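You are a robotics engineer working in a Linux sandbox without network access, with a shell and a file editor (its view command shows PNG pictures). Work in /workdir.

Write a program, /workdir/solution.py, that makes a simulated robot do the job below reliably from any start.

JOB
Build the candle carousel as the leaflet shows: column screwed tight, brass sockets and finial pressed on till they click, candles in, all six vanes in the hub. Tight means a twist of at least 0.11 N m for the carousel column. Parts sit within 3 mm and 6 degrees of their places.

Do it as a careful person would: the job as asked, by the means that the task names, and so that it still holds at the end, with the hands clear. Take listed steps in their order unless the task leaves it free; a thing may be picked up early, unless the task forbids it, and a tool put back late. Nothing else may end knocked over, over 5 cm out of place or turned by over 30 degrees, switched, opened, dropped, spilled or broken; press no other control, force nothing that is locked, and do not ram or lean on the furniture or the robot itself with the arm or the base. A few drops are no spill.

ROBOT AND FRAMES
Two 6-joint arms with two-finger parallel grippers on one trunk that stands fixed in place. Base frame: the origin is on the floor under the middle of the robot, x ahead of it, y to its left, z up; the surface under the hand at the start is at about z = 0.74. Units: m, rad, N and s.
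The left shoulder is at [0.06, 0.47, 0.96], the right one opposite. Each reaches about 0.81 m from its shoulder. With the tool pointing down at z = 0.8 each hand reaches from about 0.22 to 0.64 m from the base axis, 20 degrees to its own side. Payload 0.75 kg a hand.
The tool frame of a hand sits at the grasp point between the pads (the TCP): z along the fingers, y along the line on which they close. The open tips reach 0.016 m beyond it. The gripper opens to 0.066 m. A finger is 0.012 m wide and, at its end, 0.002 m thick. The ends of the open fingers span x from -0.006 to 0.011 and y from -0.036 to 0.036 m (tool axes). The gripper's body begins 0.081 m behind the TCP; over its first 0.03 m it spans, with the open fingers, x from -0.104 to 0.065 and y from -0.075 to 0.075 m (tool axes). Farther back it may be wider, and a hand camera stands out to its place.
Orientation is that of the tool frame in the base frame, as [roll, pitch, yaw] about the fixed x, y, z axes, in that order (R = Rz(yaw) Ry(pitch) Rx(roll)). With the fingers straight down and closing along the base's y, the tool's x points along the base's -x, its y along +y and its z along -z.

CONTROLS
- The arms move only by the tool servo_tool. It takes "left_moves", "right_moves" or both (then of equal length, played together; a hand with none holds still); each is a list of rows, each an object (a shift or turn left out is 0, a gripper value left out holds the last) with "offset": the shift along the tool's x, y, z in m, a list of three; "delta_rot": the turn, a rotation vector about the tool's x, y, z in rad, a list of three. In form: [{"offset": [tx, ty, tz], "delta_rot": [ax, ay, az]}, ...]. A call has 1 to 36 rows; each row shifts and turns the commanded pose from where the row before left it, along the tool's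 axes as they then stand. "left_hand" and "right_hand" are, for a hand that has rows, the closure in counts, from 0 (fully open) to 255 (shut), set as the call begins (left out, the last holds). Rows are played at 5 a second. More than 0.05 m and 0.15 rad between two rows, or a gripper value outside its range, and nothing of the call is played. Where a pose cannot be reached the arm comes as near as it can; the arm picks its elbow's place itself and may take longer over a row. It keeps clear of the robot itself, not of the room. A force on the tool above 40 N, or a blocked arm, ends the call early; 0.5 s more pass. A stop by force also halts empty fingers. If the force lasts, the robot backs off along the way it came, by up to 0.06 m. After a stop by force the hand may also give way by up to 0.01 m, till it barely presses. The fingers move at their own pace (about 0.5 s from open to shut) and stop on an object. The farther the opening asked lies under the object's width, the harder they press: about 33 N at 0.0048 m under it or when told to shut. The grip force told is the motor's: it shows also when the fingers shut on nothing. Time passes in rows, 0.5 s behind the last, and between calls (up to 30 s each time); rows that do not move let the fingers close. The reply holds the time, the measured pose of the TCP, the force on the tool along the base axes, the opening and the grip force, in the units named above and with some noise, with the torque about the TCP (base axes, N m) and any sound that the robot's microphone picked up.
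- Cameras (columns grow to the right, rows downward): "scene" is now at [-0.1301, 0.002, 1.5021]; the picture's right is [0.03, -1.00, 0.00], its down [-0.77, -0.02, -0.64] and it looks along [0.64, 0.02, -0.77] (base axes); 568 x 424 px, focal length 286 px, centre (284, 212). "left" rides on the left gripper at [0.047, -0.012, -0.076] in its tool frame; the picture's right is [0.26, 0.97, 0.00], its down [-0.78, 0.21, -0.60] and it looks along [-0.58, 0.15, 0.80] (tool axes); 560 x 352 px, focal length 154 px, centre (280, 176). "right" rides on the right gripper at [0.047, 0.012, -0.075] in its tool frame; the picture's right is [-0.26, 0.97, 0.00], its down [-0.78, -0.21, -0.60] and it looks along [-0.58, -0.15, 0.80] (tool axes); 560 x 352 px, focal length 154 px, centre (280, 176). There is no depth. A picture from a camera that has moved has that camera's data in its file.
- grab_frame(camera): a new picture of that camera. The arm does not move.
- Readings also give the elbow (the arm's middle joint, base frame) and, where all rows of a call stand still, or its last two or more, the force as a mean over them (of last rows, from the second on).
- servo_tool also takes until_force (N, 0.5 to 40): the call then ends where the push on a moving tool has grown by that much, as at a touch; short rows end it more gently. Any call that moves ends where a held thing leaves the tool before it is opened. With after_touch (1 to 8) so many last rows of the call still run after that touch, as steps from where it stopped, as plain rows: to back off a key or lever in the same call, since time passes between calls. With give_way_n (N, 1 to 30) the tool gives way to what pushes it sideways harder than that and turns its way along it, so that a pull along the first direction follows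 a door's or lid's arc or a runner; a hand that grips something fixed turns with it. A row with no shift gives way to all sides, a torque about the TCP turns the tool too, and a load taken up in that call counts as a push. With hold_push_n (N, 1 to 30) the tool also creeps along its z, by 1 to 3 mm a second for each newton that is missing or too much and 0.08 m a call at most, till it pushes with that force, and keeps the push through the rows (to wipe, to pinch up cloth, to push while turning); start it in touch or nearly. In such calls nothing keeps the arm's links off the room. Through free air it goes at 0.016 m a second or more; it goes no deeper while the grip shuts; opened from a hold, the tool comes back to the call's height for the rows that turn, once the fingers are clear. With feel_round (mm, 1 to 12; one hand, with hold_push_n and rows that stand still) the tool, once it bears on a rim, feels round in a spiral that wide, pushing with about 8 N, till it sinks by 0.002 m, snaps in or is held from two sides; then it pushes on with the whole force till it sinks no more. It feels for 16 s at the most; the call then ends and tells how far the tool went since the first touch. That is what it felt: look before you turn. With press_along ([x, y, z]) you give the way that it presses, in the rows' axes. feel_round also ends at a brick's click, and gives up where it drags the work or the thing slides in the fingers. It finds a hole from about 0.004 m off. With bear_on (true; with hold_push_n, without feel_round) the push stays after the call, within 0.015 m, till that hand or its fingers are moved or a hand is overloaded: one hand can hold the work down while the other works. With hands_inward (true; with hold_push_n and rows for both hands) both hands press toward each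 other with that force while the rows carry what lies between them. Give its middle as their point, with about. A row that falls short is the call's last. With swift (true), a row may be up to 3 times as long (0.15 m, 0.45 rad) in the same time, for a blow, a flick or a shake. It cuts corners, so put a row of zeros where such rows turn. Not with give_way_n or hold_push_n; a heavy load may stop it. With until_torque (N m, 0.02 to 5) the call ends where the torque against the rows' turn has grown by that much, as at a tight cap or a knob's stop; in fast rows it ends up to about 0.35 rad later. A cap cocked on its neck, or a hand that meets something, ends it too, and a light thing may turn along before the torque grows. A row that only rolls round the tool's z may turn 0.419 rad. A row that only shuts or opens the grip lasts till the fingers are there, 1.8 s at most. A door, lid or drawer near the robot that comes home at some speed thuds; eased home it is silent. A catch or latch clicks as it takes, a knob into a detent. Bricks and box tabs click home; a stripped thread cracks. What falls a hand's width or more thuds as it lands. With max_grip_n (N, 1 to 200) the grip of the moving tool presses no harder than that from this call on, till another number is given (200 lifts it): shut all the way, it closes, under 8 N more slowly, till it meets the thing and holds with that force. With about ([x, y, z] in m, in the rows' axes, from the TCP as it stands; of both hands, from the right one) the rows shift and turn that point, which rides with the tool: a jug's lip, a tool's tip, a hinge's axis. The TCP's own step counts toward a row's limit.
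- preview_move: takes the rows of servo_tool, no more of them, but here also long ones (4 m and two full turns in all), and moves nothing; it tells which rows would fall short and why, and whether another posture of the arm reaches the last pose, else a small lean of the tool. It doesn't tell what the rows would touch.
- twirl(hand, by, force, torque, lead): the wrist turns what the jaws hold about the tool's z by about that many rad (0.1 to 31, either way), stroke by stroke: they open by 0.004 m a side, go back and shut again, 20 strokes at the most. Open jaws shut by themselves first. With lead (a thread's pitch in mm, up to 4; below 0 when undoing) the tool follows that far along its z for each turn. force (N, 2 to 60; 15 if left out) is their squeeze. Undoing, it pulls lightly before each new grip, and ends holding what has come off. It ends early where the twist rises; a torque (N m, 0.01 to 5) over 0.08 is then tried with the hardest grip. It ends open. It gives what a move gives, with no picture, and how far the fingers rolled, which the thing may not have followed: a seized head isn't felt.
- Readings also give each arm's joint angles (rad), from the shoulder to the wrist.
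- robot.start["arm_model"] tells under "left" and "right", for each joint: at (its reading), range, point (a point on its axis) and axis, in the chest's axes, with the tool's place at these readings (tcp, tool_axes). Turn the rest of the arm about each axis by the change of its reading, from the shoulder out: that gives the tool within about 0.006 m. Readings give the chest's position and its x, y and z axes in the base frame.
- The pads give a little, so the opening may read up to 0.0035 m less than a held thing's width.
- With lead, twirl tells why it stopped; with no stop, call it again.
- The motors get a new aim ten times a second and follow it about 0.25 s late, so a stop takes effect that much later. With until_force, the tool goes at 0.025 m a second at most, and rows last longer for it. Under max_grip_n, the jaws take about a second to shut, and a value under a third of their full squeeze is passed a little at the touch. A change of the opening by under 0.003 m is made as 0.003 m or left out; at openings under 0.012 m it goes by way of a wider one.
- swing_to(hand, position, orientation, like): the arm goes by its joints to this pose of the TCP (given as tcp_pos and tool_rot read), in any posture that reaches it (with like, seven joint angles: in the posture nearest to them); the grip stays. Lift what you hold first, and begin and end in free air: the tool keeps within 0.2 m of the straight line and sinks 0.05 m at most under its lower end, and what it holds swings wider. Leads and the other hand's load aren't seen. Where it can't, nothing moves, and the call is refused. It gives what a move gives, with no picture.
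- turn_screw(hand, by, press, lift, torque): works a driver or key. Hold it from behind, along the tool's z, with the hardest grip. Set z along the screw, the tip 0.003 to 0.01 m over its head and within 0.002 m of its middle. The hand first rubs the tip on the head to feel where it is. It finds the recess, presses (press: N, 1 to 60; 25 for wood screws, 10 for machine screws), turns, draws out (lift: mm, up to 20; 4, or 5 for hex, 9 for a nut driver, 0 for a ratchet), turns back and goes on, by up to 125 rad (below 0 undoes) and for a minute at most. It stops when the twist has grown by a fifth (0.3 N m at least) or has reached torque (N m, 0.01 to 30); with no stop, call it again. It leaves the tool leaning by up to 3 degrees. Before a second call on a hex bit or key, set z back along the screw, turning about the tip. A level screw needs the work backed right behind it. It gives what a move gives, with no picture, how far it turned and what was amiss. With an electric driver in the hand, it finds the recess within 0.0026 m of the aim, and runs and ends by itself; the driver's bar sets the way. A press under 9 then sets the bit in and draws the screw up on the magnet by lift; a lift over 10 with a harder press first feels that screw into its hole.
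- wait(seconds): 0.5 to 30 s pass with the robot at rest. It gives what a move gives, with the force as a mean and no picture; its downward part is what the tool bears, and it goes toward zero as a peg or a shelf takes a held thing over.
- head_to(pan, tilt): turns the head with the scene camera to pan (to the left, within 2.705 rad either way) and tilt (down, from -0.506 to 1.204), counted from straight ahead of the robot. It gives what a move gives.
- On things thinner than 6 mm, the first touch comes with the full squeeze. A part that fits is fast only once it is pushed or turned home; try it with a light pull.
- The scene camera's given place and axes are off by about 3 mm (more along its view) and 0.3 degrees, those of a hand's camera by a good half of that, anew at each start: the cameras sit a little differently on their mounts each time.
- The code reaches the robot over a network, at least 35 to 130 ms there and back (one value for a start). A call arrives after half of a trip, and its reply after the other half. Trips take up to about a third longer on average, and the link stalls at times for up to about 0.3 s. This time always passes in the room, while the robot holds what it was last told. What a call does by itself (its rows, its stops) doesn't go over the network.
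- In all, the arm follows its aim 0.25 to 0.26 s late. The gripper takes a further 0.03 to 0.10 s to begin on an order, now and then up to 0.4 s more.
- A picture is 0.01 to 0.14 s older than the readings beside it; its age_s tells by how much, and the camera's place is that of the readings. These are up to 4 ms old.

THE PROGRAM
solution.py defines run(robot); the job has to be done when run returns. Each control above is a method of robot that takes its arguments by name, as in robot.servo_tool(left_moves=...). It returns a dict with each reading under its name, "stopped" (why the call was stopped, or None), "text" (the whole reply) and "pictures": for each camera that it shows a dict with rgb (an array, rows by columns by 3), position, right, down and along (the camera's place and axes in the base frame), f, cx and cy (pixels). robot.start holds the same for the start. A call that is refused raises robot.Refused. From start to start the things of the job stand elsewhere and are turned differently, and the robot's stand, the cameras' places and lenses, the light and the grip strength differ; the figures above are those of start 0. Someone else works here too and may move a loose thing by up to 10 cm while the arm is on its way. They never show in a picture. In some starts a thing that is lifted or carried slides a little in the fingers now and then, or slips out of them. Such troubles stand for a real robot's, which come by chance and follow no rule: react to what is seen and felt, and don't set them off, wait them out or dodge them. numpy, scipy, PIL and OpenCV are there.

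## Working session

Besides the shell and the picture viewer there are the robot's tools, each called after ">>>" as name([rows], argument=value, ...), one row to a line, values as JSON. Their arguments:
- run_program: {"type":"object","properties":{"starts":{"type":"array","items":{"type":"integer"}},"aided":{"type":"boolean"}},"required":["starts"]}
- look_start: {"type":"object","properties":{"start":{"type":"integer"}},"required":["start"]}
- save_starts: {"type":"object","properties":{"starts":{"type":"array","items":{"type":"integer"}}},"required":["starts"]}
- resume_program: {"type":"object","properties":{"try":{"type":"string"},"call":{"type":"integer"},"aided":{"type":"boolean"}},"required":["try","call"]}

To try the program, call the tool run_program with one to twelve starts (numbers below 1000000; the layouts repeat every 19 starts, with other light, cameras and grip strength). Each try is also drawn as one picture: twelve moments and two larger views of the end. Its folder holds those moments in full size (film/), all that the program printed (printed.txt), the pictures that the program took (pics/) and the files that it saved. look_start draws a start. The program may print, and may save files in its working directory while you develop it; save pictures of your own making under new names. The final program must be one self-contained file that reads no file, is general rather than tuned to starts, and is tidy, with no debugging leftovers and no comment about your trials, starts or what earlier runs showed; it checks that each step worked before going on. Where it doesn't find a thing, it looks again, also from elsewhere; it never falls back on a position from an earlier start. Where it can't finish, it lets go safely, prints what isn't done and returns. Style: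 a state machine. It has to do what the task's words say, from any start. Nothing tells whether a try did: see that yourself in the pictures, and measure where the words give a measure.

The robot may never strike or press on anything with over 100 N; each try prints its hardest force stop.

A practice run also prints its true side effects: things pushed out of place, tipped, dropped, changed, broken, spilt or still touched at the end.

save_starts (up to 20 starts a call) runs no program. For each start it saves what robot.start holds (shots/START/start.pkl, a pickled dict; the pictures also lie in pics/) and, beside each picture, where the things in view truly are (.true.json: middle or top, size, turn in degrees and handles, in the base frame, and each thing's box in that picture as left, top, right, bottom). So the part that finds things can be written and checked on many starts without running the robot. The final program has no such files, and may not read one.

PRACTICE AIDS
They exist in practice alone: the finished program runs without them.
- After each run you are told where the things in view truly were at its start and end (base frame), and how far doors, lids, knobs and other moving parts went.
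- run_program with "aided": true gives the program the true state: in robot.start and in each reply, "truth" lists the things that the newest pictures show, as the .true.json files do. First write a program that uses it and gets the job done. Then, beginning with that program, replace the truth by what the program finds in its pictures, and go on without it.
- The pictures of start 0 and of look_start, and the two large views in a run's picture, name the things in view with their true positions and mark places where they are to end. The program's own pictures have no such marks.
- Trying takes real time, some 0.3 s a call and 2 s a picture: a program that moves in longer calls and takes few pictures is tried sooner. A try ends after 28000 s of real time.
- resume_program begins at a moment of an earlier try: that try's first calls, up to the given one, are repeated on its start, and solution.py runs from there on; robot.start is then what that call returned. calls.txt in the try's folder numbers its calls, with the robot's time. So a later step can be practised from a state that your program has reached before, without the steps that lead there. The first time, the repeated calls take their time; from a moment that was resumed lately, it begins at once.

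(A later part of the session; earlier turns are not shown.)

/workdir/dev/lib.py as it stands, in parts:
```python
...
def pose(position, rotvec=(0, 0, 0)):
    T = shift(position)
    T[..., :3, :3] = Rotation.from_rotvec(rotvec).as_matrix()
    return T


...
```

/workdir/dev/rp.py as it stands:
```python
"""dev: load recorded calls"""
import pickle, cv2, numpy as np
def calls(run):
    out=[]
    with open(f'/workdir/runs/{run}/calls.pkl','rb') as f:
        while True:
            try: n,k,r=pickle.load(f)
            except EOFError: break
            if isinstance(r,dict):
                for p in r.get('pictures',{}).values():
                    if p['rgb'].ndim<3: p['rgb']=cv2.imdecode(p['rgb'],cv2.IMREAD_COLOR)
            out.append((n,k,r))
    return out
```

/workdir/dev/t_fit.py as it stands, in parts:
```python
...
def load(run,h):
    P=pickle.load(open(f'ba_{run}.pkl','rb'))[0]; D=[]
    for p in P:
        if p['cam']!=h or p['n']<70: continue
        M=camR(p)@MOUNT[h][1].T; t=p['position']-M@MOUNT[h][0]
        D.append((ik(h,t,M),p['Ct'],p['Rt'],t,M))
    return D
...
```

```bash
cd /workdir/dev; cat > tr.py <<'E'
"""tr.py RUN name a b [thr]: true changes of things (matched by nearness)"""
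import sys,pickle,numpy as np
run,name=sys.argv[1:3]; a,b=(int(x) for x in sys.argv[3:5]) if len(sys.argv)>3 else (0,10**9)
seen={}; i=0; thr=float(sys.argv[5]) if len(sys.argv)>5 else 1.5
with open(f'/workdir/runs/{run}/calls.pkl','rb') as f:
    while i<=b:
        try: n,k,r=pickle.load(f)
        except Exception: break
        if isinstance(r,dict):
            for t in r.get('truth') or []:
                if name in t['name']:
                    v=np.r_[np.array(t['centre'])*1000,t['tilt'],t['yaw'] if t['name'].split()[-1] in('foot','hub','vane') else 0]
                    L=seen.setdefault(t['name'],[])
                    if not L or min(abs(v-o).max() for o in L)>thr:
                        L.append(v)
                        if a<=i: print(i,t['name'],v.round(1))
        i+=1
E
python3 tr.py 036_start33 "vane" 0 830; python3 -c "
import rp
C=rp.calls('036_start33'); print(sorted({t['name'] for c in C if isinstance(c[2],dict) for t in c[2].get('truth') or []}))"
```

```text
0 fan vane [ 397.  447.  753.   17. -140.]
0 fan vane [363. 325. 764.   3.   0.]
0 fan vane [308. 203. 753.  17. -38.]
0 fan vane [518. 400. 764.   3.   0.]
0 fan vane [518. 325. 764.   3.   0.]
0 fan vane [518. 250. 764.   3.   0.]
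709 fan vane [306. 203. 753.  17. -38.]
711 fan vane [ 395.  450.  753.   17. -142.]
711 fan vane [357. 329. 764.   3.  -2.]
711 fan vane [298. 208. 753.  17. -39.]
711 fan vane [514. 399. 764.   3.  -2.]
711 fan vane [512. 324. 764.   3.  -2.]
711 fan vane [510. 249. 764.   3.  -2.]
['candle socket', 'carousel column', 'carousel foot', 'chime candle', 'fan hub', 'fan vane']
```

```bash
cd /workdir/runs/036_start33; python3 -c "
import cv2,numpy as np
a=[cv2.imread('film/'+f) for f in ('09_983s.png','10_1216s.png')]
print(a[0].shape); cv2.imwrite('/workdir/v/a.png',np.hstack(a))"
```

```text
(400, 640, 3)
```

View /workdir/v/a.png

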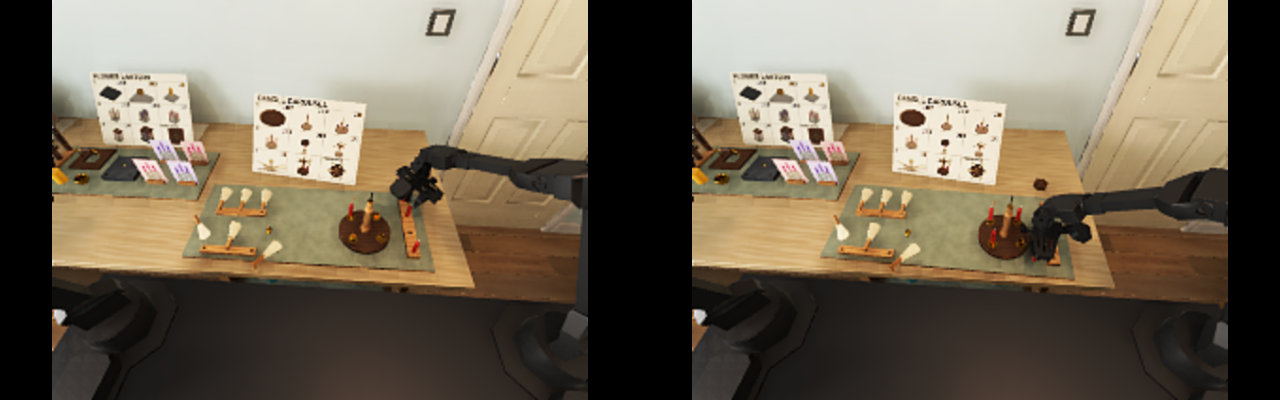

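```bash
cd /workdir/runs; cut -c1-170 036_start25/log.txt | grep -v "^[0-9]* \(pins\|stroke\|slide\|press\|close\|== grasp\|== approach\|== release\|== check\|== choose\|sunk\|shut\)" | awk '$1>=0' | head -150
```

```text
0 == survey 1s
64 found [('hub', (1.53))] of 1
64 found [('candle', (1.39)), ('candle', (1.32)), ('candle', (1.46)), ('candle', (1.58))] of 4
64 found [('vane', (1.31)), ('vane', (1.5)), ('vane', (1.35)), ('vane', (1.41)), ('vane', (1.54)), ('vane', (1.15))] of 6
64 found [('column', (1.38))] of 1
64 found [('socket', (1.53)), ('socket', (1.46)), ('socket', (1.48)), ('socket', (1.45)), ('finial', (1.42))] of 5
64 site [-65. -10.  0.] [(0.655), (0.494)]
64 == clear_site 281s
64 plan column aside 6.0 w18.0 R1@[-189  23]t89(0.2) R1@[-96 -242]t91(0.2) R46@[-96 -242]t91(1.0) R45(0.6)
70 refit column [(1.45)] d[-0.7 0.4 -1.7] r[0.3 -0.9 -0.3]
70 plan column aside 4.9 w18.0 R2@[-190  23]t88(-0.8) R1@[87 -210]t91(0.3) R46@[87 -210]t91(0.9) R45(0.6)
82 held 0.67 58 d[-0.7 0.  0.3] r[0.  0.2 -0.1] w 16.8 TRUE d[-1.6 -2.1 2. ] tilt 88/88
82 == set_down column 370s
84 held 0.6 56 d[0.2 -0. -1. ] r[0.  0.4 -0. ] w 16.8 TRUE d[-2.3 -2.  1.4] tilt 91/92
89 down [0.2 -0.2 -0. ]
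92 == clear_site column 391s
92 plan finial aside 13.0 w15.2 R18@[-178 186]t64(2.2) R15@[-86 -229]t90(0.5) R45@[-86 -229]t90(1.4) R45@[-94 -236]t0(1.4) R0@[-94 -236]t0(0.3) R0(0.4)
98 refit finial [(1.38), (1.39)] d[-0.1 -0.2 -0.5] r[-2.2 -1.7 1.8]
98 plan finial aside 13.2 w15.2 R19@[-178 186]t62(1.2) R15@[-127 -251]t90(0.5) R45@[-127 -251]t90(2.4) R45@[-96 -228]t0(1.1) R0@[-96 -228]t0(0.3) R0(0.4)
107 held 0.5 62 d[0.4 0. -0.2] r[0.  0.9 -0. ] w 15.0 
107 == set_down finial 434s
109 held 0.59 61 d[-0.  0.  0.1] r[-0.  0.2 0. ] w 15.0 
113 down [-1.7 1.3 2.6]
116 == clear_site finial 454s
116 plan foot 0.3 w8.0 R15@[55 0]t0(0.1) R15(0.1)
122 built foot 0.71 154 d[-0.4 0.  0.3] r[-0.  0. -0.1] TRUE d[-1.6 -2.1 1. ] tilt 0/0 yaw -90/0
122 plan foot -0.7 w8.0 R15@[55 0]t0(-0.9) R15(0.1)
131 held 0.57 49 d[-0.4 0.1 -0.4] r[-0.1 -0.6 0. ] w 7.0 TRUE d[-1.2 -1.8 0.8] tilt 1/1 yaw -90/0
131 == set_down foot 485s
133 held 0.7 49 d[0.1 0.1 -0.2] r[-0.1 -0.1 0. ] w 7.0 TRUE d[-1.6 -1.5 0.6] tilt 1/0 yaw -41/49
138 down [-1.2 0.3 0.4]
141 plan column 1.8 w22.0 R46@[88 -210]t91(0.9) R45(0.6)
147 refit column [(1.47)] d[0.  0.7 -0.4] r[0.1 0.2 0.3]
147 plan column 0.8 w22.0 R46@[88 -209]t91(-0.1) R45(0.6)
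157 held 0.49 48 d[0.8 0.1 0.2] r[-0.1 0.3 -0.1] w 20.5 TRUE d[-2. -2.7 0.4] tilt 91/91
157 == mount column 545s
163 held 0.53 48 d[-0.3 0.1 -0.1] r[-0.1 -0.3 -0.1] w 20.5 TRUE d[-1.6 -1.4 1. ] tilt 1/1
163 built foot 0.7 119 d[0.4 0. 0.4] r[-0.  0.  0.3] TRUE d[-1.9 -1.  0.9] tilt 0/0 yaw -41/49
168 peck [0. 0.] [0.9 1. 10.9] tool [-0.2 -1.3 -0.2]
175 peck [-0.2 -0.2] [-0.5 -1.3 5.7] tool [0.5 1.3 0.5]
184 check column 0.67 129 d[-0.9 -0.2 -0.6] r[0.2 0.2 -0. ] TRUE d[-2.9 -2.  6.6] tilt 0/0
184 == screw column 607s
190 column 0.64 d[-0.8 0.4 4.8] r[-0.1 0.1 0. ]
309 built foot 0.72 446 d[-0.1 -0.1 0.6] r[0. 0.1 0.7] TRUE d[-1.9 -2.3 0.6] tilt 0/0 yaw -108/72
309 audit foot 0.72 446 d[-0. 0. 0.] r[-0.  0.1 0. ] TRUE d[-1.9 -2.3 0.6] tilt 0/0 yaw -108/72
309 audit column 0.6 454 d[0.  0. -0.4] r[-0.1 0.1 -0. ] TRUE d[-1.9 -2.3 1.3] tilt 0/0
309 plan socket 0.2 w19.7 R0@[-113 -151]t0(0.1) R0(0.2)
316 refit socket [(1.56), (1.55)] d[0.  0.4 -0.3] r[-0. -0.1 0. ]
316 plan socket -0.8 w19.7 R0@[-113 -150]t0(-0.9) R0(0.2)
324 held 0.71 77 d[-0.3 0.1 0.6] r[0. 0.2 0. ] w 18.5 TRUE d[-2.7 -1.4 1.3] tilt 0/0
324 == mount socket 1252s
330 held 0.63 77 d[-0.  0.  0.3] r[0. -0.1 0. ] w 18.5 TRUE d[-1.1 -2.4 2.9] tilt 0/0
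330 built foot 0.74 140 d[-0.2 0.1 0.3] r[0. 0. 0.3] TRUE d[-1.8 -2.5 0.9] tilt 0/0 yaw -108/73
342 peck [0. 0.] [-0. -0.2 4.1] tool [-0. -0.2 -0. ]
347   [347 servo_tool t=593.8] heard: snap
356 check socket 0.7 226 d[1.1 -0.4 -0.9] r[-1. -0.5 0. ] snap TRUE d[-0.6 -2.4 1.3] tilt 0/0
356 plan socket 0.2 w19.7 R0@[56 -123]t0(0.1) R0(0.1)
362 refit socket [(1.58), (1.58)] d[-0.1 -0.1 -0.3] r[0.2 -0.3 0. ]
362 plan socket -0.8 w19.7 R0@[56 -123]t0(-0.9) R0(0.1)
371 held 0.65 73 d[-0.8 0.  0.8] r[0. -0.5 0. ] w 18.7 TRUE d[-2.6 -2.7 2.5] tilt 0/2
371 == mount socket 1377s
377 held 0.71 73 d[-0.3 0.  0.5] r[0. -0.4 0. ] w 18.7 TRUE d[-1.6 -2.6 3.6] tilt 1/1
377 built foot 0.62 125 d[0.8 -0.3 0.1] r[-0.  0.  0.1] TRUE d[-1.6 -2.2 1.1] tilt 0/0 yaw -108/73
397 peck [0. 0.] [2.1 1.7 2.8] tool [-2. -1.8 -0.1]
402   [402 servo_tool t=659.8] heard: snap
410 check socket 0.74 220 d[2.1 0.1 -0. ] r[-2. -3.8 0. ] snap TRUE d[0.5 -0.9 1.5] tilt 3/0
410 plan socket 0.3 w19.7 R0@[-4 -235]t0(0.0) R0(0.2)
416 refit socket [(1.57), (1.57)] d[0.2 0.1 -0.2] r[-0.1 -0.1 -0. ]
416 plan socket -0.7 w19.7 R0@[-4 -235]t0(-1.0) R0(0.2)
425 held 0.65 79 d[-1.  0.  0.7] r[0. -0.3 -0. ] w 18.5 TRUE d[-3.1 -2.6 1.4] tilt 0/0
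425 == mount socket 1516s
431 held 0.56 80 d[0.2 -0. -0.2] r[0. -0.5 -0. ] w 18.5 TRUE d[-2. -1.7 1.8] tilt 0/1
431 built foot 0.66 141 d[1.1 -0.2 0.4] r[0.  0. -0.9] TRUE d[-1.7 -2.  0.8] tilt 0/0 yaw -108/72
441 peck [0. 0.] [0.8 -1.8 5.3] tool [-1.7 1. -0. ]
446   [446 servo_tool t=713.3] heard: snap
456 check socket 0.8 198 d[0.6 0.1 -0.4] r[-0.4 0.4 0. ] snap TRUE d[-0.9 -1.8 1.2] tilt 0/0
456 plan socket 0.3 w19.7 R0@[82 -267]t0(0.1) R0(0.2)
462 refit socket [(1.57), (1.57)] d[-0.2 0.1 -0. ] r[0.1 -0.3 0. ]
462 plan socket -0.7 w19.7 R0@[82 -267]t0(-0.9) R0(0.2)
470 held 0.66 79 d[-0.4 0.  0.8] r[0. -0.8 0. ] w 18.5 TRUE d[-117.4 200.4  -1.5] tilt 0/0
470 == mount socket 1621s
476 held 0.68 78 d[-0.7 -0.  0.2] r[0. -1. 0.] w 18.5 TRUE d[58.1 25.5 -34.1] tilt 2/1
476 built foot 0.63 127 d[0. -0.5 0.5] r[-0. -0.  0.5] TRUE d[-1.7 -1.5 0.8] tilt 0/0 yaw -108/72
485 peck [0. 0.] [1.8 -0.5 5.2] tool [1.9 0.2 0.1]
490   [490 servo_tool t=767.3] heard: snap
499 check socket 0.78 204 d[1. -1.8 -0.3] r[-1.4 -1.8 0. ] snap TRUE d[24.3 81.1 1.2] tilt 2/0
499 plan candle 0.2 w13.0 R0@[-35 -330]t0(0.1) R0(0.1)
505 refit candle [(1.56)] d[0.8 0.1 -0.2] r[0.1 -0.4 0. ]
505 plan candle -0.8 w13.0 R0@[-34 -330]t0(-0.9) R0(0.1)
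514 held 0.73 63 d[0.8 0. -0.7] r[0. 1.1 0. ] w 11.8 TRUE d[-2.7 -1.6 1.5] tilt 1/1
514 == mount candle 1716s
520 held 0.77 63 d[-0. -0. -0.2] r[0.1 0. -0. ] w 11.8 TRUE d[-1.8 -1.8 2. ] tilt 1/1
520 built socket 0.8 296 d[-0.1 0.4 -0.5] r[-0. -0. -0.] TRUE d[-1.5 -2.6 2.1] tilt 0/0
532 peck [0. 0.] [-0.8 -1.7 8. ] tool [0.8 -1.7 -0. ]
543 check candle 0.88 66 d[0.1 -0.8 1.5] r[-0.1 -0.4 0. ] TRUE d[-1.5 -2.6 1.8] tilt 0/0
543 plan candle 0.2 w13.0 R0@[-105 -330]t0(0.1) R0(0.1)
549 refit candle [(1.47)] d[0.5 -0.1 0.1] r[-0.1 -0.2 0. ]
549 plan candle -0.8 w13.0 R0@[-105 -330]t0(-0.9) R0(0.1)
557 held 0.59 61 d[0.6 0.1 -0.7] r[-0.1 0.7 -0. ] w 11.8 TRUE d[-2.3 -1.1 0.8] tilt 1/1
557 == mount candle 1772s
563 held 0.78 61 d[0.1 0.1 -0.2] r[-0.1 0.2 0. ] w 11.8 TRUE d[-1.1 -1.5 1.1] tilt 2/0
563 built socket 0.77 292 d[-0.7 -1.4 -0. ] r[-0.1 -0. -0. ] TRUE d[-1.2 -1.5 1.7] tilt 1/0
574 peck [0. 0.] [0.8 -0.9 13. ] tool [0.9 -0.9 -0. ]
583 peck [0. 0.5] [0.5 -0.3 9.9] tool [0.2 -0.6 -0. ]
594 check candle 0.79 93 d[0.6 -0.  1.6] r[-1.6 -0.5 0. ] TRUE d[-1.2 -0.5 1.3] tilt 2/0
594 plan candle 0.4 w13.0 R0@[35 -330]t0(0.1) R0(0.3)
600 refit candle [(1.56)] d[-0.1 0.3 0.2] r[0.3 0.1 0. ]
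600 plan candle -0.6 w13.0 R0@[35 -330]t0(-0.9) R0(0.3)
609 held 0.44 60 d[-0.6 0.  0.1] r[-0. -0.2 0. ] w 11.8 TRUE d[-2.1 -0.9 0.9] tilt 1/1
609 == mount candle 1831s
615 held 0.55 61 d[-0.3 -0.1 -0. ] r[0.1 0.8 0. ] w 11.8 TRUE d[-1.9 -2.4 1.1] tilt 2/1
615 built socket 0.78 312 d[1.9 0.5 -0. ] r[-0. -0. 0.] TRUE d[-2.5 -2.  1.7] tilt 0/0
632 peck [0. 0.] [-0.6 -1.5 8.8] tool [-1.5 -0.4 0. ]
645 check candle 0.8 70 d[-0.2 -0.4 0.8] r[0.3 0.2 -0. ] TRUE d[-2.5 -3.  1.3] tilt 0/0
645 plan candle 0.3 w13.0 R0@[105 -330]t0(0.2) R0(0.2)
651 refit candle [(1.55)] d[-0.  0.1 0.5] r[-0.1 -0. -0. ]
651 plan candle -0.7 w13.0 R0@[105 -330]t0(-0.9) R0(0.2)
660 held 0.75 57 d[-0.5 0.1 0.5] r[-0. -0.2 -0. ] w 11.8 TRUE d[-2.2 -2.4 0.2] tilt 0/0
660 == mount candle 1915s
666 held 0.74 58 d[-0.1 0. -0.1] r[0. -0.1 0. ] w 11.8 TRUE d[-1.6 -1.7 0. ] tilt 1/0
666 built socket 0.73 287 d[-0.5 -1.3 0.3] r[-0. -0. -0.] TRUE d[81.7 -27.  0.4] tilt 0/0
679 peck [0. 0.] [0.4 -0.2 7.8] tool [0.5 0.2 0. ]
691 check candle 0.76 57 d[0.8 0.3 1.5] r[-0.8 0.7 0. ] TRUE d[-0.3 -1.  1. ] tilt 2/0
691 plan hub 0.3 w47.7 R0@[139 -154]t0(0.2) R0(0.1)
697 refit hub [(1.49), (1.49)] d[-0.3 0.2 -0.2] r[0. -0.2 -0.2]
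697 plan hub -0.7 w47.7 R0@[139 -154]t0(-0.8) R0(0.0)
705 held 0.74 115 d[0.2 0.1 -0. ] r[-0.  0.1 0. ] w 46.7 TRUE d[-1.9 -2.6 1.1] tilt 0/0 yaw 42/42
705 == mount hub 1991s
711 held 0.68 115 d[-0.  0.1 -0. ] r[-0. -0.2 0. ] w 46.7 TRUE d[-2.1 -2.2 0.8] tilt 0/0 yaw 73/73
711 built column 0.67 201 d[-0.5 0.9 0.2] r[-0. 0. -0.] TRUE d[-1.8 -1.6 1.8] tilt 0/0
729 peck [0. 0.] [1.1 1.8 39.7] tool [-2.  0.6 -0. ]
738 peck [-0.2 -0.2] [1.8 1.3 39.5] tool [-2.2 -0.3 -0. ]
751 peck [-0.2 -0.2] [2.  1.5 39.5] tool [-2.5 -0.2 -0. ]
757 peck [-0.5 -0.5] [-0.4 -0.2 34.6] tool [0.4 0.1 0. ]
771 built hub 0.74 259 d[0. 0.1 0.2] r[0. 0. -0.] TRUE d[-0.8 -1.7 0.9] tilt 0/0 yaw 73/73
771 check hub 0.75 260 d[-0.2 0.1 0.1] r[0.4 0.5 -0. ] TRUE d[-0.8 -1.7 0.9] tilt 0/0 yaw 73/73
771 plan vane 2.2 w9.8 R27@[-134 170]t4(0.7) R27(0.3)
777 refit vane [(1.28), (1.28)] d[-0. -0.1 -0.6] r[1.1 -0.2 -0.2]
777 plan vane 1.1 w9.8 R27@[-134 170]t3(-0.4) R27(0.3)
786 held 0.27 36 d[0.3 0.1 1.4] r[0.1 -0.8 0.1] w 8.8 TRUE d[-2. -2.5 4.2] tilt 2/2 yaw -1/-0
786 == mount vane 2115s
792 held 0.36 38 d[0.3 0.2 1.6] r[0.1 -0.9 0.1] w 8.8 TRUE d[-1.9 -2.7 3.4] tilt 3/2 yaw 72/72
792 built hub 0.67 299 d[-0. -0.  0.1] r[-0.  0. -0.1] TRUE d[-0.8 -2.6 1. ] tilt 0/0 yaw 73/73
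802 peck [0. 0.] [0.1 -0.3 13. ] tool [0.2 -0.1 -0.1]
819 peck [0.2 1. ] [1.7 -1.3 13.6] tool [0.6 -2. -0.3]
828 peck [0.2 1. ] [0.7 -0.5 8.8] tool [0.2 -0.8 -0.1]
840 built hub 0.61 112 d[0.4 0.1 -0.2] r[-0.  0. -1.4] TRUE d[-1.2 -2.7 1.3] tilt 2/0 yaw 71/71
840 check vane 0.71 151 d[-0.  0.4 0.3] r[-1.7 -0.1 -0.1] TRUE d[-1.6 -2.2 -0.7] tilt 5/3 yaw 71/71
840 plan vane 9.9 w9.8 L7@[20 170]t4(0.2) L48@[-88 98]t49(2.2) R49@[-88 98]t49(2.1) R3(0.8)
848 refit vane [(1.46)] d[-0.3 0.2 0.6] r[1.5 0.1 -0.2]
```

```bash
cd /workdir/dev; cat > lg.sh <<'E'
#!/bin/bash
# lg.sh RUN from to [all]
if [ -z "$4" ]; then X='^[0-9]* \(pins\|stroke\|slide\|press\|close\|== \|sunk\|shut\|peck\)'; else X='^zzz'; fi
awk -v a=$2 -v b=$3 '$1>=a && $1<=b' /workdir/runs/$1/log.txt | grep -v "$X" | sed 's/ r\[[^]]*\]//; s/stopped in row/stop/; s/the commanded pose.*//' | uniq | cut -c1-150
E
chmod +x lg.sh; ./lg.sh 036_start25 840 2000 | head -90
```

```text
840 built hub 0.61 112 d[0.4 0.1 -0.2] TRUE d[-1.2 -2.7 1.3] tilt 2/0 yaw 71/71
840 check vane 0.71 151 d[-0.  0.4 0.3] TRUE d[-1.6 -2.2 -0.7] tilt 5/3 yaw 71/71
840 plan vane 9.9 w9.8 L7@[20 170]t4(0.2) L48@[-88 98]t49(2.2) R49@[-88 98]t49(2.1) R3(0.8)
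848 refit vane [(1.46)] d[-0.3 0.2 0.6]
848 plan vane 6.5 w9.8 L7@[20 170]t3(-0.8) L28@[-112  87]t30(1.7) R29@[-112  87]t30(1.0) R17(0.2)
856 held 0.6 53 d[-0.3 -0.1 0.7] w 8.8 TRUE d[-2. -2.8 0.8] tilt 2/3 yaw 0/0
856 TROUBLE there is no clear way
862 held 0.58 51 d[-0.1 -0.1 0.5] w 8.8 TRUE d[-1.6 -2.2 0.6] tilt 30/30 yaw 39/39
866 down [-1.7 1.1 -0.1]
869 plan vane 2.1 w9.8 R29@[-115  88]t30(0.9) R17(1.0)
877 refit vane [(1.45)] d[-0.3 1.1 -0.4]
877 plan vane 1.4 w9.8 R34@[-115  89]t34(0.2) R17(1.0)
890 held 0.6 36 d[-0.6 0.1 0. ] w 8.8 TRUE d[-1.3 -1.8 1.5] tilt 36/35 yaw 39/39
892 held 0.55 36 d[-0.2 0. -0.1] w 8.8 TRUE d[-1.7 -2.1 0.5] tilt 35/34 yaw 23/23
896 down [-2.2 -1.5 -0.2]
899 plan vane 2.1 w9.8 R33@[-61 -208]t34(1.2) R7(0.1)
905 refit vane [(1.46)] d[-0.6 0.1 0.2]
905 plan vane 1.1 w9.8 R33@[-62 -208]t34(0.2) R7(0.1)
916 held 0.59 46 d[-0.2 0.  0.5] w 8.8 TRUE d[-2.1 -1.7 0.4] tilt 34/34 yaw 23/23
922 held 0.66 45 d[-0.  0.1 0.3] w 8.8 TRUE d[-1.6 -1.7 0.9] tilt 3/3 yaw 11/11
922 built hub 0.6 264 d[0. -0.3 0.4] TRUE d[-1.2 -2.5 0.7] tilt 2/0 yaw 71/71
939 built hub 0.69 128 d[-0.2 0.1 0.6] TRUE d[-2.1 -2.6 0.5] tilt 2/0 yaw 67/67
939 check vane 0.13 175 d[0.9 0.6 -2.2] TRUE d[-40.5 50.  -1.4] tilt 5/3 yaw 67/7
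952 built foot 0.66 334 d[-0. -0.  0.6] TRUE d[-2. -2.2 0.7] tilt 0/0 yaw -107/62
952 audit foot 0.66 332 d[0. -0.  0.1] TRUE d[-2. -2.2 0.7] tilt 0/0 yaw -107/62
952 audit column 0.62 208 d[0. -0. 0.] TRUE d[-2. -2.2 1.4] tilt 0/0
952 audit socket 0.19 263 d[0.9 0.1 -0.1] TRUE d[-6.2 8.2 1.1] tilt 0/0
952 audit socket 0.18 368 d[0. -0.1 0.5] TRUE d[-12.4 -6.4  1.1] tilt 1/0
952 audit socket 0.18 257 d[1.1 -1.  0.2] TRUE d[9.4 1.9 0.1] tilt 0/0
952 audit socket 0.21 291 d[0.1 -0.6 0.1] TRUE d[28.2 71.3 1.1] tilt 1/0
952 audit candle 0.22 195 d[-0.9 1.3 0.2] TRUE d[-6.2 8.2 0.7] tilt 0/0
952 audit candle 0.24 287 d[3.1 0.3 0.4] TRUE d[-12.4 -6.4  0.7] tilt 1/0
952 audit candle 0.23 204 d[1.3 1.7 0. ] TRUE d[9.4 1.9 0.7] tilt 0/0
952 audit candle 0.18 110 d[-0.2 -0.7 -0. ] TRUE d[4.2 -12.7  0.7] tilt 1/0
952 built hub 0.56 449 d[0.3 0.3 0.9] TRUE d[-2.3 -2.6 0.2] tilt 2/0 yaw 67/67
952 audit hub 0.57 440 d[0. 0. 0.1] TRUE d[-2.3 -2.5 0.2] tilt 2/0 yaw 67/67
952 audit vane 0.6 236 d[0.7 0.2 -1.3] TRUE d[-1.3 -2.2 -1.8] tilt 5/3 yaw 67/67
974 found [('candle', (1.44)), ('candle', (1.16)), ('candle', (1.17)), ('candle', (1.17))] of 4
974 found [] of 1
974 found [('socket', (1.26)), ('socket', (1.34)), ('socket', (1.06))] of 3
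997 found [] of 1
1047 found [] of 1
1047 plan socket NONE
1047 plan socket ROUGH right 2.3 @[-8.9 17.7] open 41.1 lean 51.1 y [0.11 -0.99 0.01]
1055 refit socket [(1.36), (1.0)] d[-0.5 -0.3 0.5]
1055 plan socket ROUGH right 2.6 @[-9.3 17.4] open 38.4 lean 39.3 y [-0.11 -0.99 0.02]
1066 held 0.43 63 d[0.3 0. 0.6] w 18.2 TRUE d[-1.6 -2.3 1.5] tilt 2/2
1067   [1067 servo_tool t=1611.2] heard: pop, thud
1068 held 0.5 64 d[0.2 0. 0.3] w 18.2 TRUE d[-1.9 -1.7 1. ] tilt 1/0
1078 down [1.3 -3.9 0.1]
1081 plan socket NONE
1081 plan socket ROUGH right 1.5 @[-38.1 -198.3] open 39.6 lean 0.3 y [-0.95 -0.31 -0. ]
1087 refit socket [(1.26), (1.01)] d[0.1 0.6 0.3]
1087 plan socket ROUGH right -0.4 @[-38.1 -197.7] open 40.7 lean 6.2 y [-0.89 -0.45 0.01]
1098 refit socket [(0.84), (1.14)] d[3.6 -14.5  7.2]
1098 plan socket ROUGH right 1.8 @[-32.3 -201.9] open 41.5 lean 0.4 y [0.19 0.98 -0.06]
1108 held 0.4 62 d[-0.2 0.  0.5] w 18.2 TRUE d[-2. -1.8 1.3] tilt 57/57
1110 held 0.44 65 d[-0.2 0.  0.8] w 18.2 TRUE d[-2.6 -1.9 1.8] tilt 57/57
1112 TROUBLE the hand has met something
1118 held 0.42 63 d[-0.4 0. -0.3] w 18.5 TRUE d[-3.7 -2.2 3.2] tilt 51/57
1126 down [1.5 -9.1 -1.6]
1129 plan socket NONE
1129 plan socket ROUGH right 1.6 @[-6.6 -213.1] open 41.6 lean 4.0 y [0.18 0.98 -0.06]
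1135 refit socket [(0.56), (1.06)] d[-14.4 -7.3  9.4]
1135 plan socket ROUGH right -0.3 @[-23. -219.1] open 36.2 lean 2.5 y [0.2  0.98 -0.02]
1136   [1136 servo_tool t=1722.9] heard: thud, thud
1146 refit socket [(0.18), (1.45)] d[-5. -70.5 -0.1]
1146 plan socket ROUGH right 1.3 @[-28.2 -283.7] open 38.6 lean 5.0 y [0.12 0.96 0.27]
1152 refit socket [(1.49), (1.48)] d[0.  0.1 -0.5]
1152 plan socket ROUGH right 0.4 @[-28.2 -283.7] open 37.8 lean 7.0 y [-0.02 0.99 0.13]
1160 held 0.33 75 d[0.8 -0. -0.2] w 24.3 TRUE d[-4.7 -1.7 1.8] tilt 101/100
1162 held 0.27 79 d[0.6 -0.  0.1] w 24.3 TRUE d[-4.5 -2.8 2.5] tilt 100/100
1166 down [1.2 -3.4 1.2]
1169 plan socket NONE
1169 plan socket ROUGH right 1.9 @[-19.9 -192.6] open 38.7 lean 0.3 y [0.07 1.  -0.05]
1175 refit socket [(0.94), (1.39)] d[-3.5 -8.1 1.2]
1175 plan socket ROUGH right -0.0 @[-23.6 -197.5] open 39.9 lean 3.3 y [0.06 1.  0.02]
1181 refit socket [(1.43), (1.41)] d[0.1 0.1 0. ]
1181 plan socket ROUGH right -0.0 @[-23.5 -197.4] open 37.5 lean 0.3 y [-0.02 1.  -0.05]
1190 held 0.3 81 d[1.3 -0.  0.1] w 16.5 TRUE d[-2.1 -1.  0.6] tilt 111/109
1192 held 0.22 81 d[0.7 -0.  0.3] w 16.5 TRUE d[-2.9 -1.4 1.1] tilt 111/109
1196 down [-2.9 -0.6 -0.3]
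1199 plan socket NONE
1199 plan socket ROUGH right 1.8 @[-35. -215.2] open 39.0 lean 7.0 y [-0.07 1.  0. ]
1205 refit socket [(1.33), (1.35)] d[-1.8 -0.2 0.2]
1205 plan socket ROUGH right -0.2 @[-37.2 -214.7] open 40.9 lean 5.4 y [0.01 1.  0.08]
1214 held 0.41 53 d[-1.2 0. -1. ] w 18.2 TRUE d[-1.1 -1.2 0.1] tilt 108/110
1216 held 0.58 53 d[-0.6 0.  0.1] w 18.2 TRUE d[-0.9 -2.1 -0.4] tilt 107/109
1221 down [-1.3 -0.3 1.3]
1224 plan socket NONE
```

```bash
cd /workdir/dev; ./lg.sh 036_start25 922 939 all; python3 tr.py 036_start25 vane 922 940 | tail; echo; echo START23; grep -n "TROUBLE" ../runs/036_start23/log.txt | cut -c1-100; echo START26;  grep -n "TROUBLE\|== seek" ../runs/036_start26/log.txt| cut -c1-100; echo START20; grep -n "TROUBLE\|== seek" ../runs/036_start20/log.txt| cut -c1-100; echo START31; ./lg.sh 036_start31 900 3000 | tail -32
```

```text
922 held 0.66 45 d[-0.  0.1 0.3] w 8.8 TRUE d[-1.6 -1.7 0.9] tilt 3/3 yaw 11/11
922 built hub 0.6 264 d[0. -0.3 0.4] TRUE d[-1.2 -2.5 0.7] tilt 2/0 yaw 71/71
930 peck [0. 0.] [-0.2 -1.  7.2] tool [0.4 -1. -0. ]
931 slide 4.0 [-0. -0.2 1.9] [-1.34 -1.13 0.8 ]
932 sunk -1.9 [-1.99 -1.89 0.19]
932 == release vane 2364s
935 == check vane 2370s
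939 built hub 0.69 128 d[-0.2 0.1 0.6] TRUE d[-2.1 -2.6 0.5] tilt 2/0 yaw 67/67
939 check vane 0.13 175 d[0.9 0.6 -2.2] TRUE d[-40.5 50.  -1.4] tilt 5/3 yaw 67/7
924 fan vane [411. -43. 935.   6.  67.]
924 fan vane [439. -87. 925.  36.  10.]
925 fan vane [411. -41. 926.   5.  66.]
925 fan vane [442. -91. 925.  37.  10.]
927 fan vane [442. -91. 929.  36.  10.]
928 fan vane [443. -91. 932.  36.  10.]
930 fan vane [442. -91. 923.  36.  10.]
931 fan vane [442. -92. 917.  37.   9.]
932 fan vane [442. -92. 913.  37.   9.]
934 fan vane [ 404.  -96.  882.  103. -167.]

START23
237:729 TROUBLE there is no clear way
334:909 TROUBLE stopped in row 3 (left hand): the force on the tool passed its limit at 41 N (the re
362:1071 TROUBLE stopped in row 26 (left hand): the force on the tool passed its limit at 45 N (the 
START26
268:729 == seek vane 1786s
271:739 == seek vane 1808s
274:750 == seek vane 1834s
449:1180 == seek vane 2810s
454:1230 == seek vane 2966s
459:1281 == seek vane 3161s
461:1318 TROUBLE stopped in row 4 (left hand): the held thing left the tool; the commanded pose is n
START20
395:1032 TROUBLE there is no clear way
398:1036 TROUBLE there is no clear way
START31
1188 plan vane ROUGH left -0.0 @[-67.9 247.3] open 32.4 lean 3.7 y [0.05 0.98 0.18]
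1196 held 0.19 78 d[-0.3 0. -0.1] w 8.8 TRUE d[4.5 0. 4.4] tilt 177/169 yaw 103/101
1198 held 0.16 76 d[-0.4 0.  0.1] w 8.8 TRUE d[4.2 -0.5 3.5] tilt 177/168 yaw 108/106
1202 down [1.1 0.2 -0.3]
1205 plan vane NONE
1205 plan vane ROUGH left 1.9 @[-58. 260.6] open 32.1 lean 0.4 y [-0.  0.98 0.2 ]
1211 refit vane [(1.48)] d[0.4 0.6 -0. ]
1211 plan vane ROUGH left -0.1 @[-60.3 260.5] open 29.6 lean 2.6 y [0.01 0.99 0.17]
1220 held 0.24 78 d[-0.6 0. -0.8] w 8.8 TRUE d[5.8 -0.1 3. ] tilt 177/169 yaw 109/109
1222 held 0.21 78 d[-0.6 0. -0.7] w 8.8 TRUE d[1.6 0.1 2.9] tilt 177/168 yaw -93/-93
1225 down [-1.7 1. -0.8]
1228 plan vane NONE
1228 plan vane ROUGH left 2.0 @[-63. 146.7] open 32.8 lean 2.3 y [0.03 0.98 0.2 ]
1234 refit vane [(1.56)] d[-0.8 0.4 0.5]
1234 plan vane ROUGH left 0.0 @[-63.3 147.1] open 30.8 lean 2.5 y [0.07 0.97 0.22]
1245 held 0.1 70 d[-0.2 -0.  0.2] w 8.8 TRUE d[6.7 -0.6 5.3] tilt 175/170 yaw -89/-92
1247 held 0.14 70 d[-0.1 -0.  0. ] w 8.8 TRUE d[2.2 -1.1 5.3] tilt 175/170 yaw 99/96
1252 down [0.7 -0.2 0.1]
1255 plan vane NONE
1255 plan vane ROUGH left 1.8 @[-51.5 247.5] open 31.4 lean 0.5 y [-0.09 0.98 0.18]
1261 refit vane [(0.89), (1.52)] d[-1.6 0.7 0. ]
1261 plan vane ROUGH left 0.1 @[-56.5 247.7] open 28.7 lean 3.3 y [-0.03 0.98 0.18]
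1271 held 0.36 75 d[-0. -0. -0.5] w 8.8 TRUE d[6.1 -0.4 2.4] tilt 178/168 yaw 98/100
1273 held 0.4 75 d[0.1 -0. -0. ] w 8.8 TRUE d[5.6 -1.3 1.4] tilt 178/168 yaw 83/86
1278 down [-3.5 -0.1 1. ]
1281 plan vane NONE
1281 plan vane ROUGH left 2.1 @[-67. 249.] open 30.7 lean 0.2 y [-0.07 -0.98 -0.21]
1287 refit vane [(1.44)] d[-3.  0.4 0.5]
1287 plan vane ROUGH left 0.1 @[-68. 249.2] open 31.2 lean 5.0 y [-0.01 -0.99 -0.14]
1297 held 0.42 55 d[0.2 0. 0.4] w 8.8 TRUE d[3.1 0.1 2. ] tilt 176/168 yaw 84/83
1299 held 0.39 55 d[0.2 0. -0.4] w 8.8 TRUE d[4.1 0. 1.3] tilt 176/168 yaw -74/-74
1303 down [-0.4 2.4 0.6]
```

```bash
cd /workdir/dev; python3 tr.py 036_start25 vane 915 925 | tail -12; cat > fc.py <<'E'
"""fc.py RUN a b: forces etc per call"""
import sys,pickle,numpy as np
run=sys.argv[1]; a,b=map(int,sys.argv[2:4]); i=0
with open(f'/workdir/runs/{run}/calls.pkl','rb') as f:
    while i<=b:
        try: n,k,r=pickle.load(f)
        except Exception: break
        if i>=a and isinstance(r,dict) and 'left_tcp_pos' in r:
            h=k.get('hand') or ('left' if 'left_moves' in k else 'right')
            print(i,n[:5],h[0],len(k.get(h+'_moves',[])),r['t'],(np.array(r[h+'_tcp_pos'])*1000).round().astype(int),np.round(r[h+'_ft_force']).astype(int),round(r[h+'_gripper_width']*1000,1),r[h+'_grip_force'],{x:y for x,y in k.items() if not x.endswith('moves') and n=='servo_tool'} or '',(r['stopped'] or '')[:60])
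        i+=1
E
python3 fc.py 036_start25 915 926; ./lg.sh 036_start23 720 1100 | head -60
```

```text
915 fan vane [ 431. -281.  782.   34.   23.]
917 fan vane [ 466. -144.  954.    3.   11.]
919 fan vane [ 455. -128.  953.    3.   11.]
921 fan vane [406. -39. 955.   3.  11.]
923 fan vane [410. -42. 933.   4.  67.]
923 fan vane [442. -86. 936.  23.  10.]
924 fan vane [411. -43. 935.   6.  67.]
924 fan vane [439. -87. 925.  36.  10.]
925 fan vane [411. -41. 926.   5.  66.]
925 fan vane [442. -91. 925.  37.  10.]
915 servo r 6 1294.4 [ 411 -280  802] [ 0  0 -3] 8.8 33.1  
917 servo r 10 1297.2 [ 445 -149  972] [-5 -6 -2] 8.8 33.1  
919 servo r 3 1298.4 [ 434 -133  971] [-4 -4 -1] 8.8 33.1  
921 servo r 8 1300.7 [386 -44 973] [-4 -9 -3] 8.8 33.5  
923 servo r 3 1302.6 [424 -89 962] [4 8 7] 9.0 33.0  
924 servo r 3 1303.7 [426 -90 955] [5 9 8] 8.8 32.9  
925 servo r 3 1304.9 [428 -94 954] [3 4 0] 8.8 33.0  
926 servo r 3 1306.0 [429 -94 956] [ 3  5 -1] 8.8 33.3  
727 refit vane [(1.23), (1.23)] d[-0.1 -0.6 0.6]
727 plan vane 11.2 w11.5 L27@[-119 -222]t85(-0.2) L42@[-90 197]t49(3.0) L48@[-90 197]t49(2.9) L17(0.3)
729 TROUBLE there is no clear way
732 plan vane 10.1 w11.5 R27@[-119 -222]t85(0.7) R42@[-128 -243]t49(1.8) L49@[-128 -243]t49(2.3) L3(0.1)
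740 refit vane [(1.2), (1.2)] d[0.6 0. -0.2]
740 plan vane 19.2 w11.5 R47@[-118 -222]t86(1.3) R50@[-133 -239]t49(4.0) L54@[-133 -239]t49(2.6) L39@[-93 229]t30(1.7) L30@[-93 229]t30(1.0) L3(0.2)
747 refit vane [(1.09), (1.06)] d[-0.6 -0.1 0.1]
747 plan vane 10.7 w11.5 R37@[-119 -222]t86(1.0) R45@[-124 -228]t49(2.2) L49@[-124 -228]t49(2.3) L3(0.1)
753 refit vane [(1.26), (1.26)] d[0.6 0.2 0.2]
753 plan vane 11.5 w11.5 L27@[-119 -222]t86(-0.3) L42@[-52 189]t49(2.8) L48@[-52 189]t49(3.2) L17(1.1)
764 held 0.7 57 d[0.9 -0.  1. ] w 10.9 TRUE d[4.6 2.8 2. ] tilt 85/85 yaw -24/-25
766 held 0.65 58 d[-0.1 -0.1 0.4] w 10.9 TRUE d[1.4 3.9 1.8] tilt 49/49 yaw -66/-66
770 down [-3.  0.6 3.2]
773 plan vane 12.4 w11.5 L42@[-55 190]t49(1.9) L42@[-99 199]t49(2.2) L48@[-99 199]t49(2.5) L17(0.3)
779 refit vane [(1.45)] d[-0.3 -1.3 -1.3]
779 plan vane 1.9 w9.8 L31@[-56 188]t31(1.0) L3(0.9)
785 refit vane [(1.57)] d[-0.8 0.  0.5]
785 plan vane 0.8 w9.8 L30@[-56 188]t30(-0.1) L3(0.9)
795 held 0.59 54 d[-0.2 -0.1 0.5] w 9.0 TRUE d[1.7 4.3 0.5] tilt 31/31 yaw -65/-66
801 held 0.54 56 d[0.1 -0.1 0.4] w 9.0 TRUE d[1.5 3.2 1.3] tilt 4/3 yaw 72/71
801 built hub 0.19 245 d[1. -0.3 0.3] TRUE d[5.4 2. 1.8] tilt 2/0 yaw -23/28
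814 built foot 0.56 383 d[-0.  0.1 0.1] TRUE d[2.1 4. 1.1] tilt 0/0 yaw -174/6
814 audit foot 0.56 385 d[-0. -0. 0.] TRUE d[2.1 4. 1.1] tilt 0/0 yaw -174/6
814 audit column 0.59 186 d[-0.3 -0.  0. ] TRUE d[2.1 4. 1.8] tilt 0/0
814 built hub 0.4 466 d[-0.3 -0.6 0.8] TRUE d[2.4 4.7 1.3] tilt 2/0 yaw -23/-23
814 audit hub 0.52 409 d[0. -0.  0.3] TRUE d[2.4 4.7 1.3] tilt 2/0 yaw -23/37
814 audit vane 0.7 359 d[-0. -0.5 -2. ] TRUE d[2.7 4.5 -1.7] tilt 5/3 yaw -23/-23
814 audit vane 0.68 347 d[0.9 -0.  0.6] TRUE d[2.6 4. 1.3] tilt 4/3 yaw 37/37
814 audit vane 0.45 396 d[0.2 -0.3 -1.3] TRUE d[2.4 4.2 -1.7] tilt 5/3 yaw -83/-83
821 held 0.48 55 d[0. 0. 0.1] w 9.0 TRUE d[2.5 3.4 1.5] tilt 4/3 yaw 97/96
821 built hub 0.54 214 d[0.1 0.3 0.3] TRUE d[2.3 4.4 1.7] tilt 3/0 yaw -20/39
823 held 0.54 55 d[-0.3 -0. -0.2] w 9.0 TRUE d[0.9 4.3 0.6] tilt 30/30 yaw -80/-80
829 down [-1.4 1. -1. ]
832 plan vane 1.8 w9.8 L30@[-84 241]t30(0.9) L3(0.9)
838 refit vane [(1.53)] d[0.8 0.6 0.9]
838 plan vane 0.8 w9.8 L30@[-83 242]t30(-0.1) L3(0.9)
848 held 0.56 55 d[-0.5 -0.1 0.8] w 9.0 TRUE d[1. 3.6 0. ] tilt 30/30 yaw -79/-80
854 held 0.57 55 d[0. -0.1 0.5] w 9.0 TRUE d[1.8 4.3 0.5] tilt 3/3 yaw 40/39
854 built hub 0.17 231 d[0. 0.2 0. ] TRUE d[-8.7 -2.9 1.1] tilt 2/0 yaw -30/-4
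867 built foot 0.52 364 d[-0.  0.1 0.8] TRUE d[1.5 4.5 0.4] tilt 0/0 yaw -171/9
867 audit foot 0.52 364 d[-0. -0.  0.2] TRUE d[1.5 4.5 0.4] tilt 0/0 yaw -171/9
867 audit column 0.4 195 d[-0.3 0.6 -0.1] TRUE d[1.5 4.5 1.1] tilt 0/0
867 built hub 0.43 448 d[-0.6 -0.7 -0.2] TRUE d[2.1 5.2 1.2] tilt 3/0 yaw -115/-31
867 audit hub 0.5 412 d[0. -0.1 0.1] TRUE d[2.1 5.2 1.2] tilt 3/0 yaw -115/-31
867 audit vane 0.36 409 d[0.1 -0.7 -0.7] TRUE d[-25.3 11.2  3.3] tilt 4/3 yaw -115/-91
867 audit vane 0.67 380 d[0. -0.7 -0.6] TRUE d[-16.8 -15.2  4.3] tilt 1/3 yaw -55/-31
867 audit vane 0.44 462 d[-0.5 -0.4 0.5] TRUE d[-6.4 31.6 -0.7] tilt 5/3 yaw -175/-151
874 held 0.04 55 d[-0. 0. -0.] w 9.0 TRUE d[-14.2 -5.9 -22. ] tilt 54/3 yaw 28/29
874 built hub 0.16 295 d[0.5 0.3 0.5] TRUE d[16.5 11.9 0.6] tilt 2/0 yaw -146/-12
887 built foot 0.55 346 d[-0. 0. 0.] TRUE d[-0.2 6.  1.2] tilt 0/0 yaw -159/20
887 audit foot 0.54 345 d[0. -0. 0.] TRUE d[-0.2 6.  1.2] tilt 0/0 yaw -159/20
887 audit column 0.45 139 d[-0.2 0.4 -0.1] TRUE d[-0.2 6.  1.9] tilt 0/0
887 built hub 0.28 340 d[-0.7 -0.9 0. ] TRUE d[0.5 6.9 2. ] tilt 3/0 yaw -5/-24
887 audit hub 0.28 340 d[-0.7 -0.9 0. ] TRUE d[-0.2 6.  2.1] tilt 3/0 yaw -5/-20
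887 audit vane 0.12 446 d[-0.1 -0.  0.3] TRUE d[15.7 10.9 -0.9] tilt 5/3 yaw -65/-80
887 audit vane 0.1 233 d[0.1 0.1 0.1] TRUE d[4.6 22. -0.9] tilt 5/3 yaw -5/-20
887 audit vane 0.14 395 d[-0.8 -0.1 -0.4] TRUE d[12. -5.1 1.1] tilt 4/3 yaw -126/-140
893 held 0.38 55 d[0.2 0.1 -0.8] w 9.0 TRUE d[2.3 3.1 7.5] tilt 2/4 yaw 41/41
893 built hub 0.13 344 d[0.4 0.1 -0.5] TRUE d[28.4 13.9 1.6] tilt 2/0 yaw 139/8
906 built foot 0.58 424 d[-0.  0.  0.2] TRUE d[1.4 4.1 1. ] tilt 0/0 yaw -138/41
```

```bash
cd /workdir/dev; python3 tr.py 036_start23 hub 400 910 2.5 | awk '{printf "%s:%s,%s  ", $1,$(NF-1),$NF}'; echo; for s in 20 26 28 31; do echo $s;  python3 tr.py 036_start$s hub 300 1500 3.5 | awk '{printf "%s:%s  ", $1,$NF}'; echo; done; grep "== \(release\|mount\)" ../runs/036_start23/log.txt | awk '{printf "%s%s ",$1,substr($3,1,1)}'
```

```text
419:1.,7.]  452:2.,13.]  563:2.,1.]  565:2.,-3.]  567:2.,-10.]  605:2.,25.]  621:3.,-14.]  686:4.,-10.]  784:6.,-17.]  786:3.,-17.]  796:2.,-23.]  815:3.,-20.]  822:2.,-1.]  837:2.,-21.]  839:2.,-25.]  849:2.,-30.]  861:2.,-91.]  866:3.,-115.]  868:2.,-146.]  879:2.,-40.]  885:3.,-5.]  888:15.,180.]  890:24.,178.]  892:2.,139.]  894:3.,157.]  907:3.,142.]  
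20
775:-81.]  777:-92.]  779:-92.]  781:-92.]  783:-92.]  784:-92.]  785:-92.]  811:-92.]  812:-92.]  813:-92.]  814:-92.]  815:-92.]  816:-92.]  1128:-98.]  1132:-103.]  1138:-107.]  1151:-111.]  
26
380:145.]  382:-176.]  384:-176.]  386:-176.]  388:-176.]  389:-176.]  397:-176.]  398:-176.]  399:-176.]  400:-176.]  401:-176.]  402:-176.]  403:-176.]  598:-180.]  708:-172.]  740:176.]  824:165.]  826:141.]  862:162.]  868:166.]  871:168.]  1021:173.]  1129:-122.]  1131:-125.]  1132:-127.]  1136:-116.]  1156:-118.]  1166:-99.]  1170:-89.]  1181:-116.]  1183:-151.]  1185:129.]  1189:171.]  1191:-22.]  1192:-11.]  1193:120.]  1197:-114.]  1201:-82.]  1229:-74.]  1231:-107.]  1264:-87.]  1266:-77.]  1276:-135.]  1284:-106.]  1286:-84.]  1312:-88.]  1314:-95.]  1316:-74.]  1318:-90.]  
28
320:-71.]  322:28.]  324:28.]  326:27.]  328:27.]  329:27.]  331:27.]  346:27.]  347:27.]  348:27.]  349:27.]  352:27.]  489:31.]  649:22.]  683:-2.]  737:-7.]  741:-13.]  742:-18.]  743:-22.]  902:-26.]  929:-35.]  970:-46.]  1040:-42.]  
31
413:-151.]  415:-35.]  417:-35.]  419:-36.]  421:-35.]  422:-35.]  429:-36.]  430:-36.]  431:-36.]  432:-35.]  433:-35.]  434:-36.]  436:-36.]  712:-31.]  
134m 171r 340m 378r 400m 422r 443m 462r 483m 503r 525m 543r 795m 814m 821m 848m 867m 887m 906m 913m 919m 998m 1070m 1075m 1094m 
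```

```bash
cd /workdir/dev; cat m1_kin.py | sed -n '/^class Chain/,$p'
```

```text
class Chain:
    """One arm's links, with the errors of its readings (joint zeros, sag, camera seat)."""

    UPPER = np.array([0.05955, 0.0, 0.3])
    FORE, HAND = 0.3, 0.2
    LOW = np.array([-3.0, -1.75, 0.30, -2.98, -1.78, -2.98])
    HIGH = np.array([3.0, 1.20, 2.95, 2.98, 2.14, 2.98])
    SPREAD = np.array([.03, .03, .03, .08, .05, .05] + [.002] * 3 + [.004] * 3 + [.008] * 3)

    def __init__(self, hand, start):
        self.side = 1 if hand == 'right' else -1
        self.shoulder = np.array(start['chest position']) + start['arm_model'][hand]['point'][1]
        self.seat = inv(read_pose(start, hand)) @ camera_pose(start['pictures'][hand])
        self.error = np.zeros(len(self.SPREAD))

    def frames(self, q):
        """Elbow, wrist and tool frames for joint angles (..., 6)."""
        q = np.moveaxis(np.asarray(q, float), -1, 0)
        s = self.side
        elbow = shift(self.shoulder) @ turn(2, s * q[0]) @ turn(1, q[1]) @ shift(self.UPPER)
        wrist = elbow @ turn(1, q[2] - np.pi / 2) @ shift(self.FORE, 0, 0) @ turn(0, s * q[3])
        tool = wrist @ turn(1, q[4]) @ turn(0, s * q[5]) @ turn(1, np.pi / 2) @ shift(0, 0, self.HAND)
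        return elbow, wrist, tool

    def forward(self, q):
        return self.frames(q)[2]

    def inverse(self, T, flip=1):
        """Joint angles with the wrist bent the way that flip says; NaN out of reach."""
        d = T[..., :3, 3] - self.HAND * T[..., :3, 2] - self.shoulder
        azimuth, upper = np.arctan2(d[..., 1], d[..., 0]), norm(self.UPPER)
        crank = np.arctan2(self.UPPER[0], self.UPPER[2])
        c = (norm(d) ** 2 - upper ** 2 - self.FORE ** 2) / (2 * upper * self.FORE)
        bend = np.arccos(np.where(abs(c) <= 1, c, np.nan))
        lift = np.arctan2(norm(d[..., :2]), d[..., 2]) \
            - np.arctan2(self.FORE * np.sin(bend), upper + self.FORE * np.cos(bend))
        M = inv(turn(2, azimuth) @ turn(1, lift + bend - np.pi / 2)) @ T @ turn(1, -np.pi / 2)
        pitch = flip * np.arccos(np.clip(M[..., 0, 0], -1, 1))
        twist = np.arctan2(flip * M[..., 1, 0], -flip * M[..., 2, 0])
        N = inv(turn(0, twist) @ turn(1, pitch)) @ M
        roll = np.arctan2(N[..., 2, 1], N[..., 1, 1])
        s = self.side
        return np.stack([s * azimuth, lift - crank, bend + crank, s * twist, pitch, s * roll], -1)

    def inverse_near(self, T, q):
        options = np.stack([self.inverse(T, 1), self.inverse(T, -1)])
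        options[..., [3, 5]] = q[[3, 5]] + wrap(options[..., [3, 5]] - q[[3, 5]])
        return options[int(abs(options[1, 3] - q[3]) < abs(options[0, 3] - q[3]))]

    def offsets(self, q, error=None):
        """True joint angles less their readings."""
        e = self.error if error is None else error
        q = np.asarray(q, float)
        fore = np.sin(q[..., 1] + q[..., 2])
        hand = np.sin(q[..., 1] + q[..., 2]) * np.cos(q[..., 4]) \
            + np.cos(q[..., 1] + q[..., 2]) * np.sin(q[..., 4]) * np.cos(q[..., 3])
        out = np.zeros(q.shape) + e[:6]
        out[..., 1] += e[12] * (np.sin(q[..., 1] + 0.2) + fore - 1.5)
        out[..., 2] += e[13] * (fore + 0.4 * hand - 1.1)
        out[..., 4] += e[14] * hand
        return out

    def correction(self, q, error=None):
        """Takes a pose as it is read at joint readings q to the true one."""
        return self.forward(q + self.offsets(q, error)) @ inv(self.forward(q))

    def true_camera(self, T, q, error=None):
        e = self.error if error is None else error
        return self.correction(q, e) @ T @ pose(e[6:9], e[9:12])

    def allowed(self, q_true, margin=0.0):
        q = q_true - self.offsets(np.nan_to_num(q_true))
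        return np.all((q >= self.LOW + margin) & (q <= self.HIGH - margin), -1)


def read_pose(reply, hand):
    return pose(reply[hand + '_tcp_pos'], Rotation.from_euler('xyz', reply[hand + '_tool_rot']).as_rotvec())


def read_joints(reply, hand):
    return np.array(reply[hand + '_joint angles'])[[0, 1, 3, 4, 5, 6]]


def camera_pose(picture):
    axes = np.array([picture['right'], picture['down'], picture['along']]).T
    return pose(picture['position'], Rotation.from_matrix(axes).as_rotvec())
```

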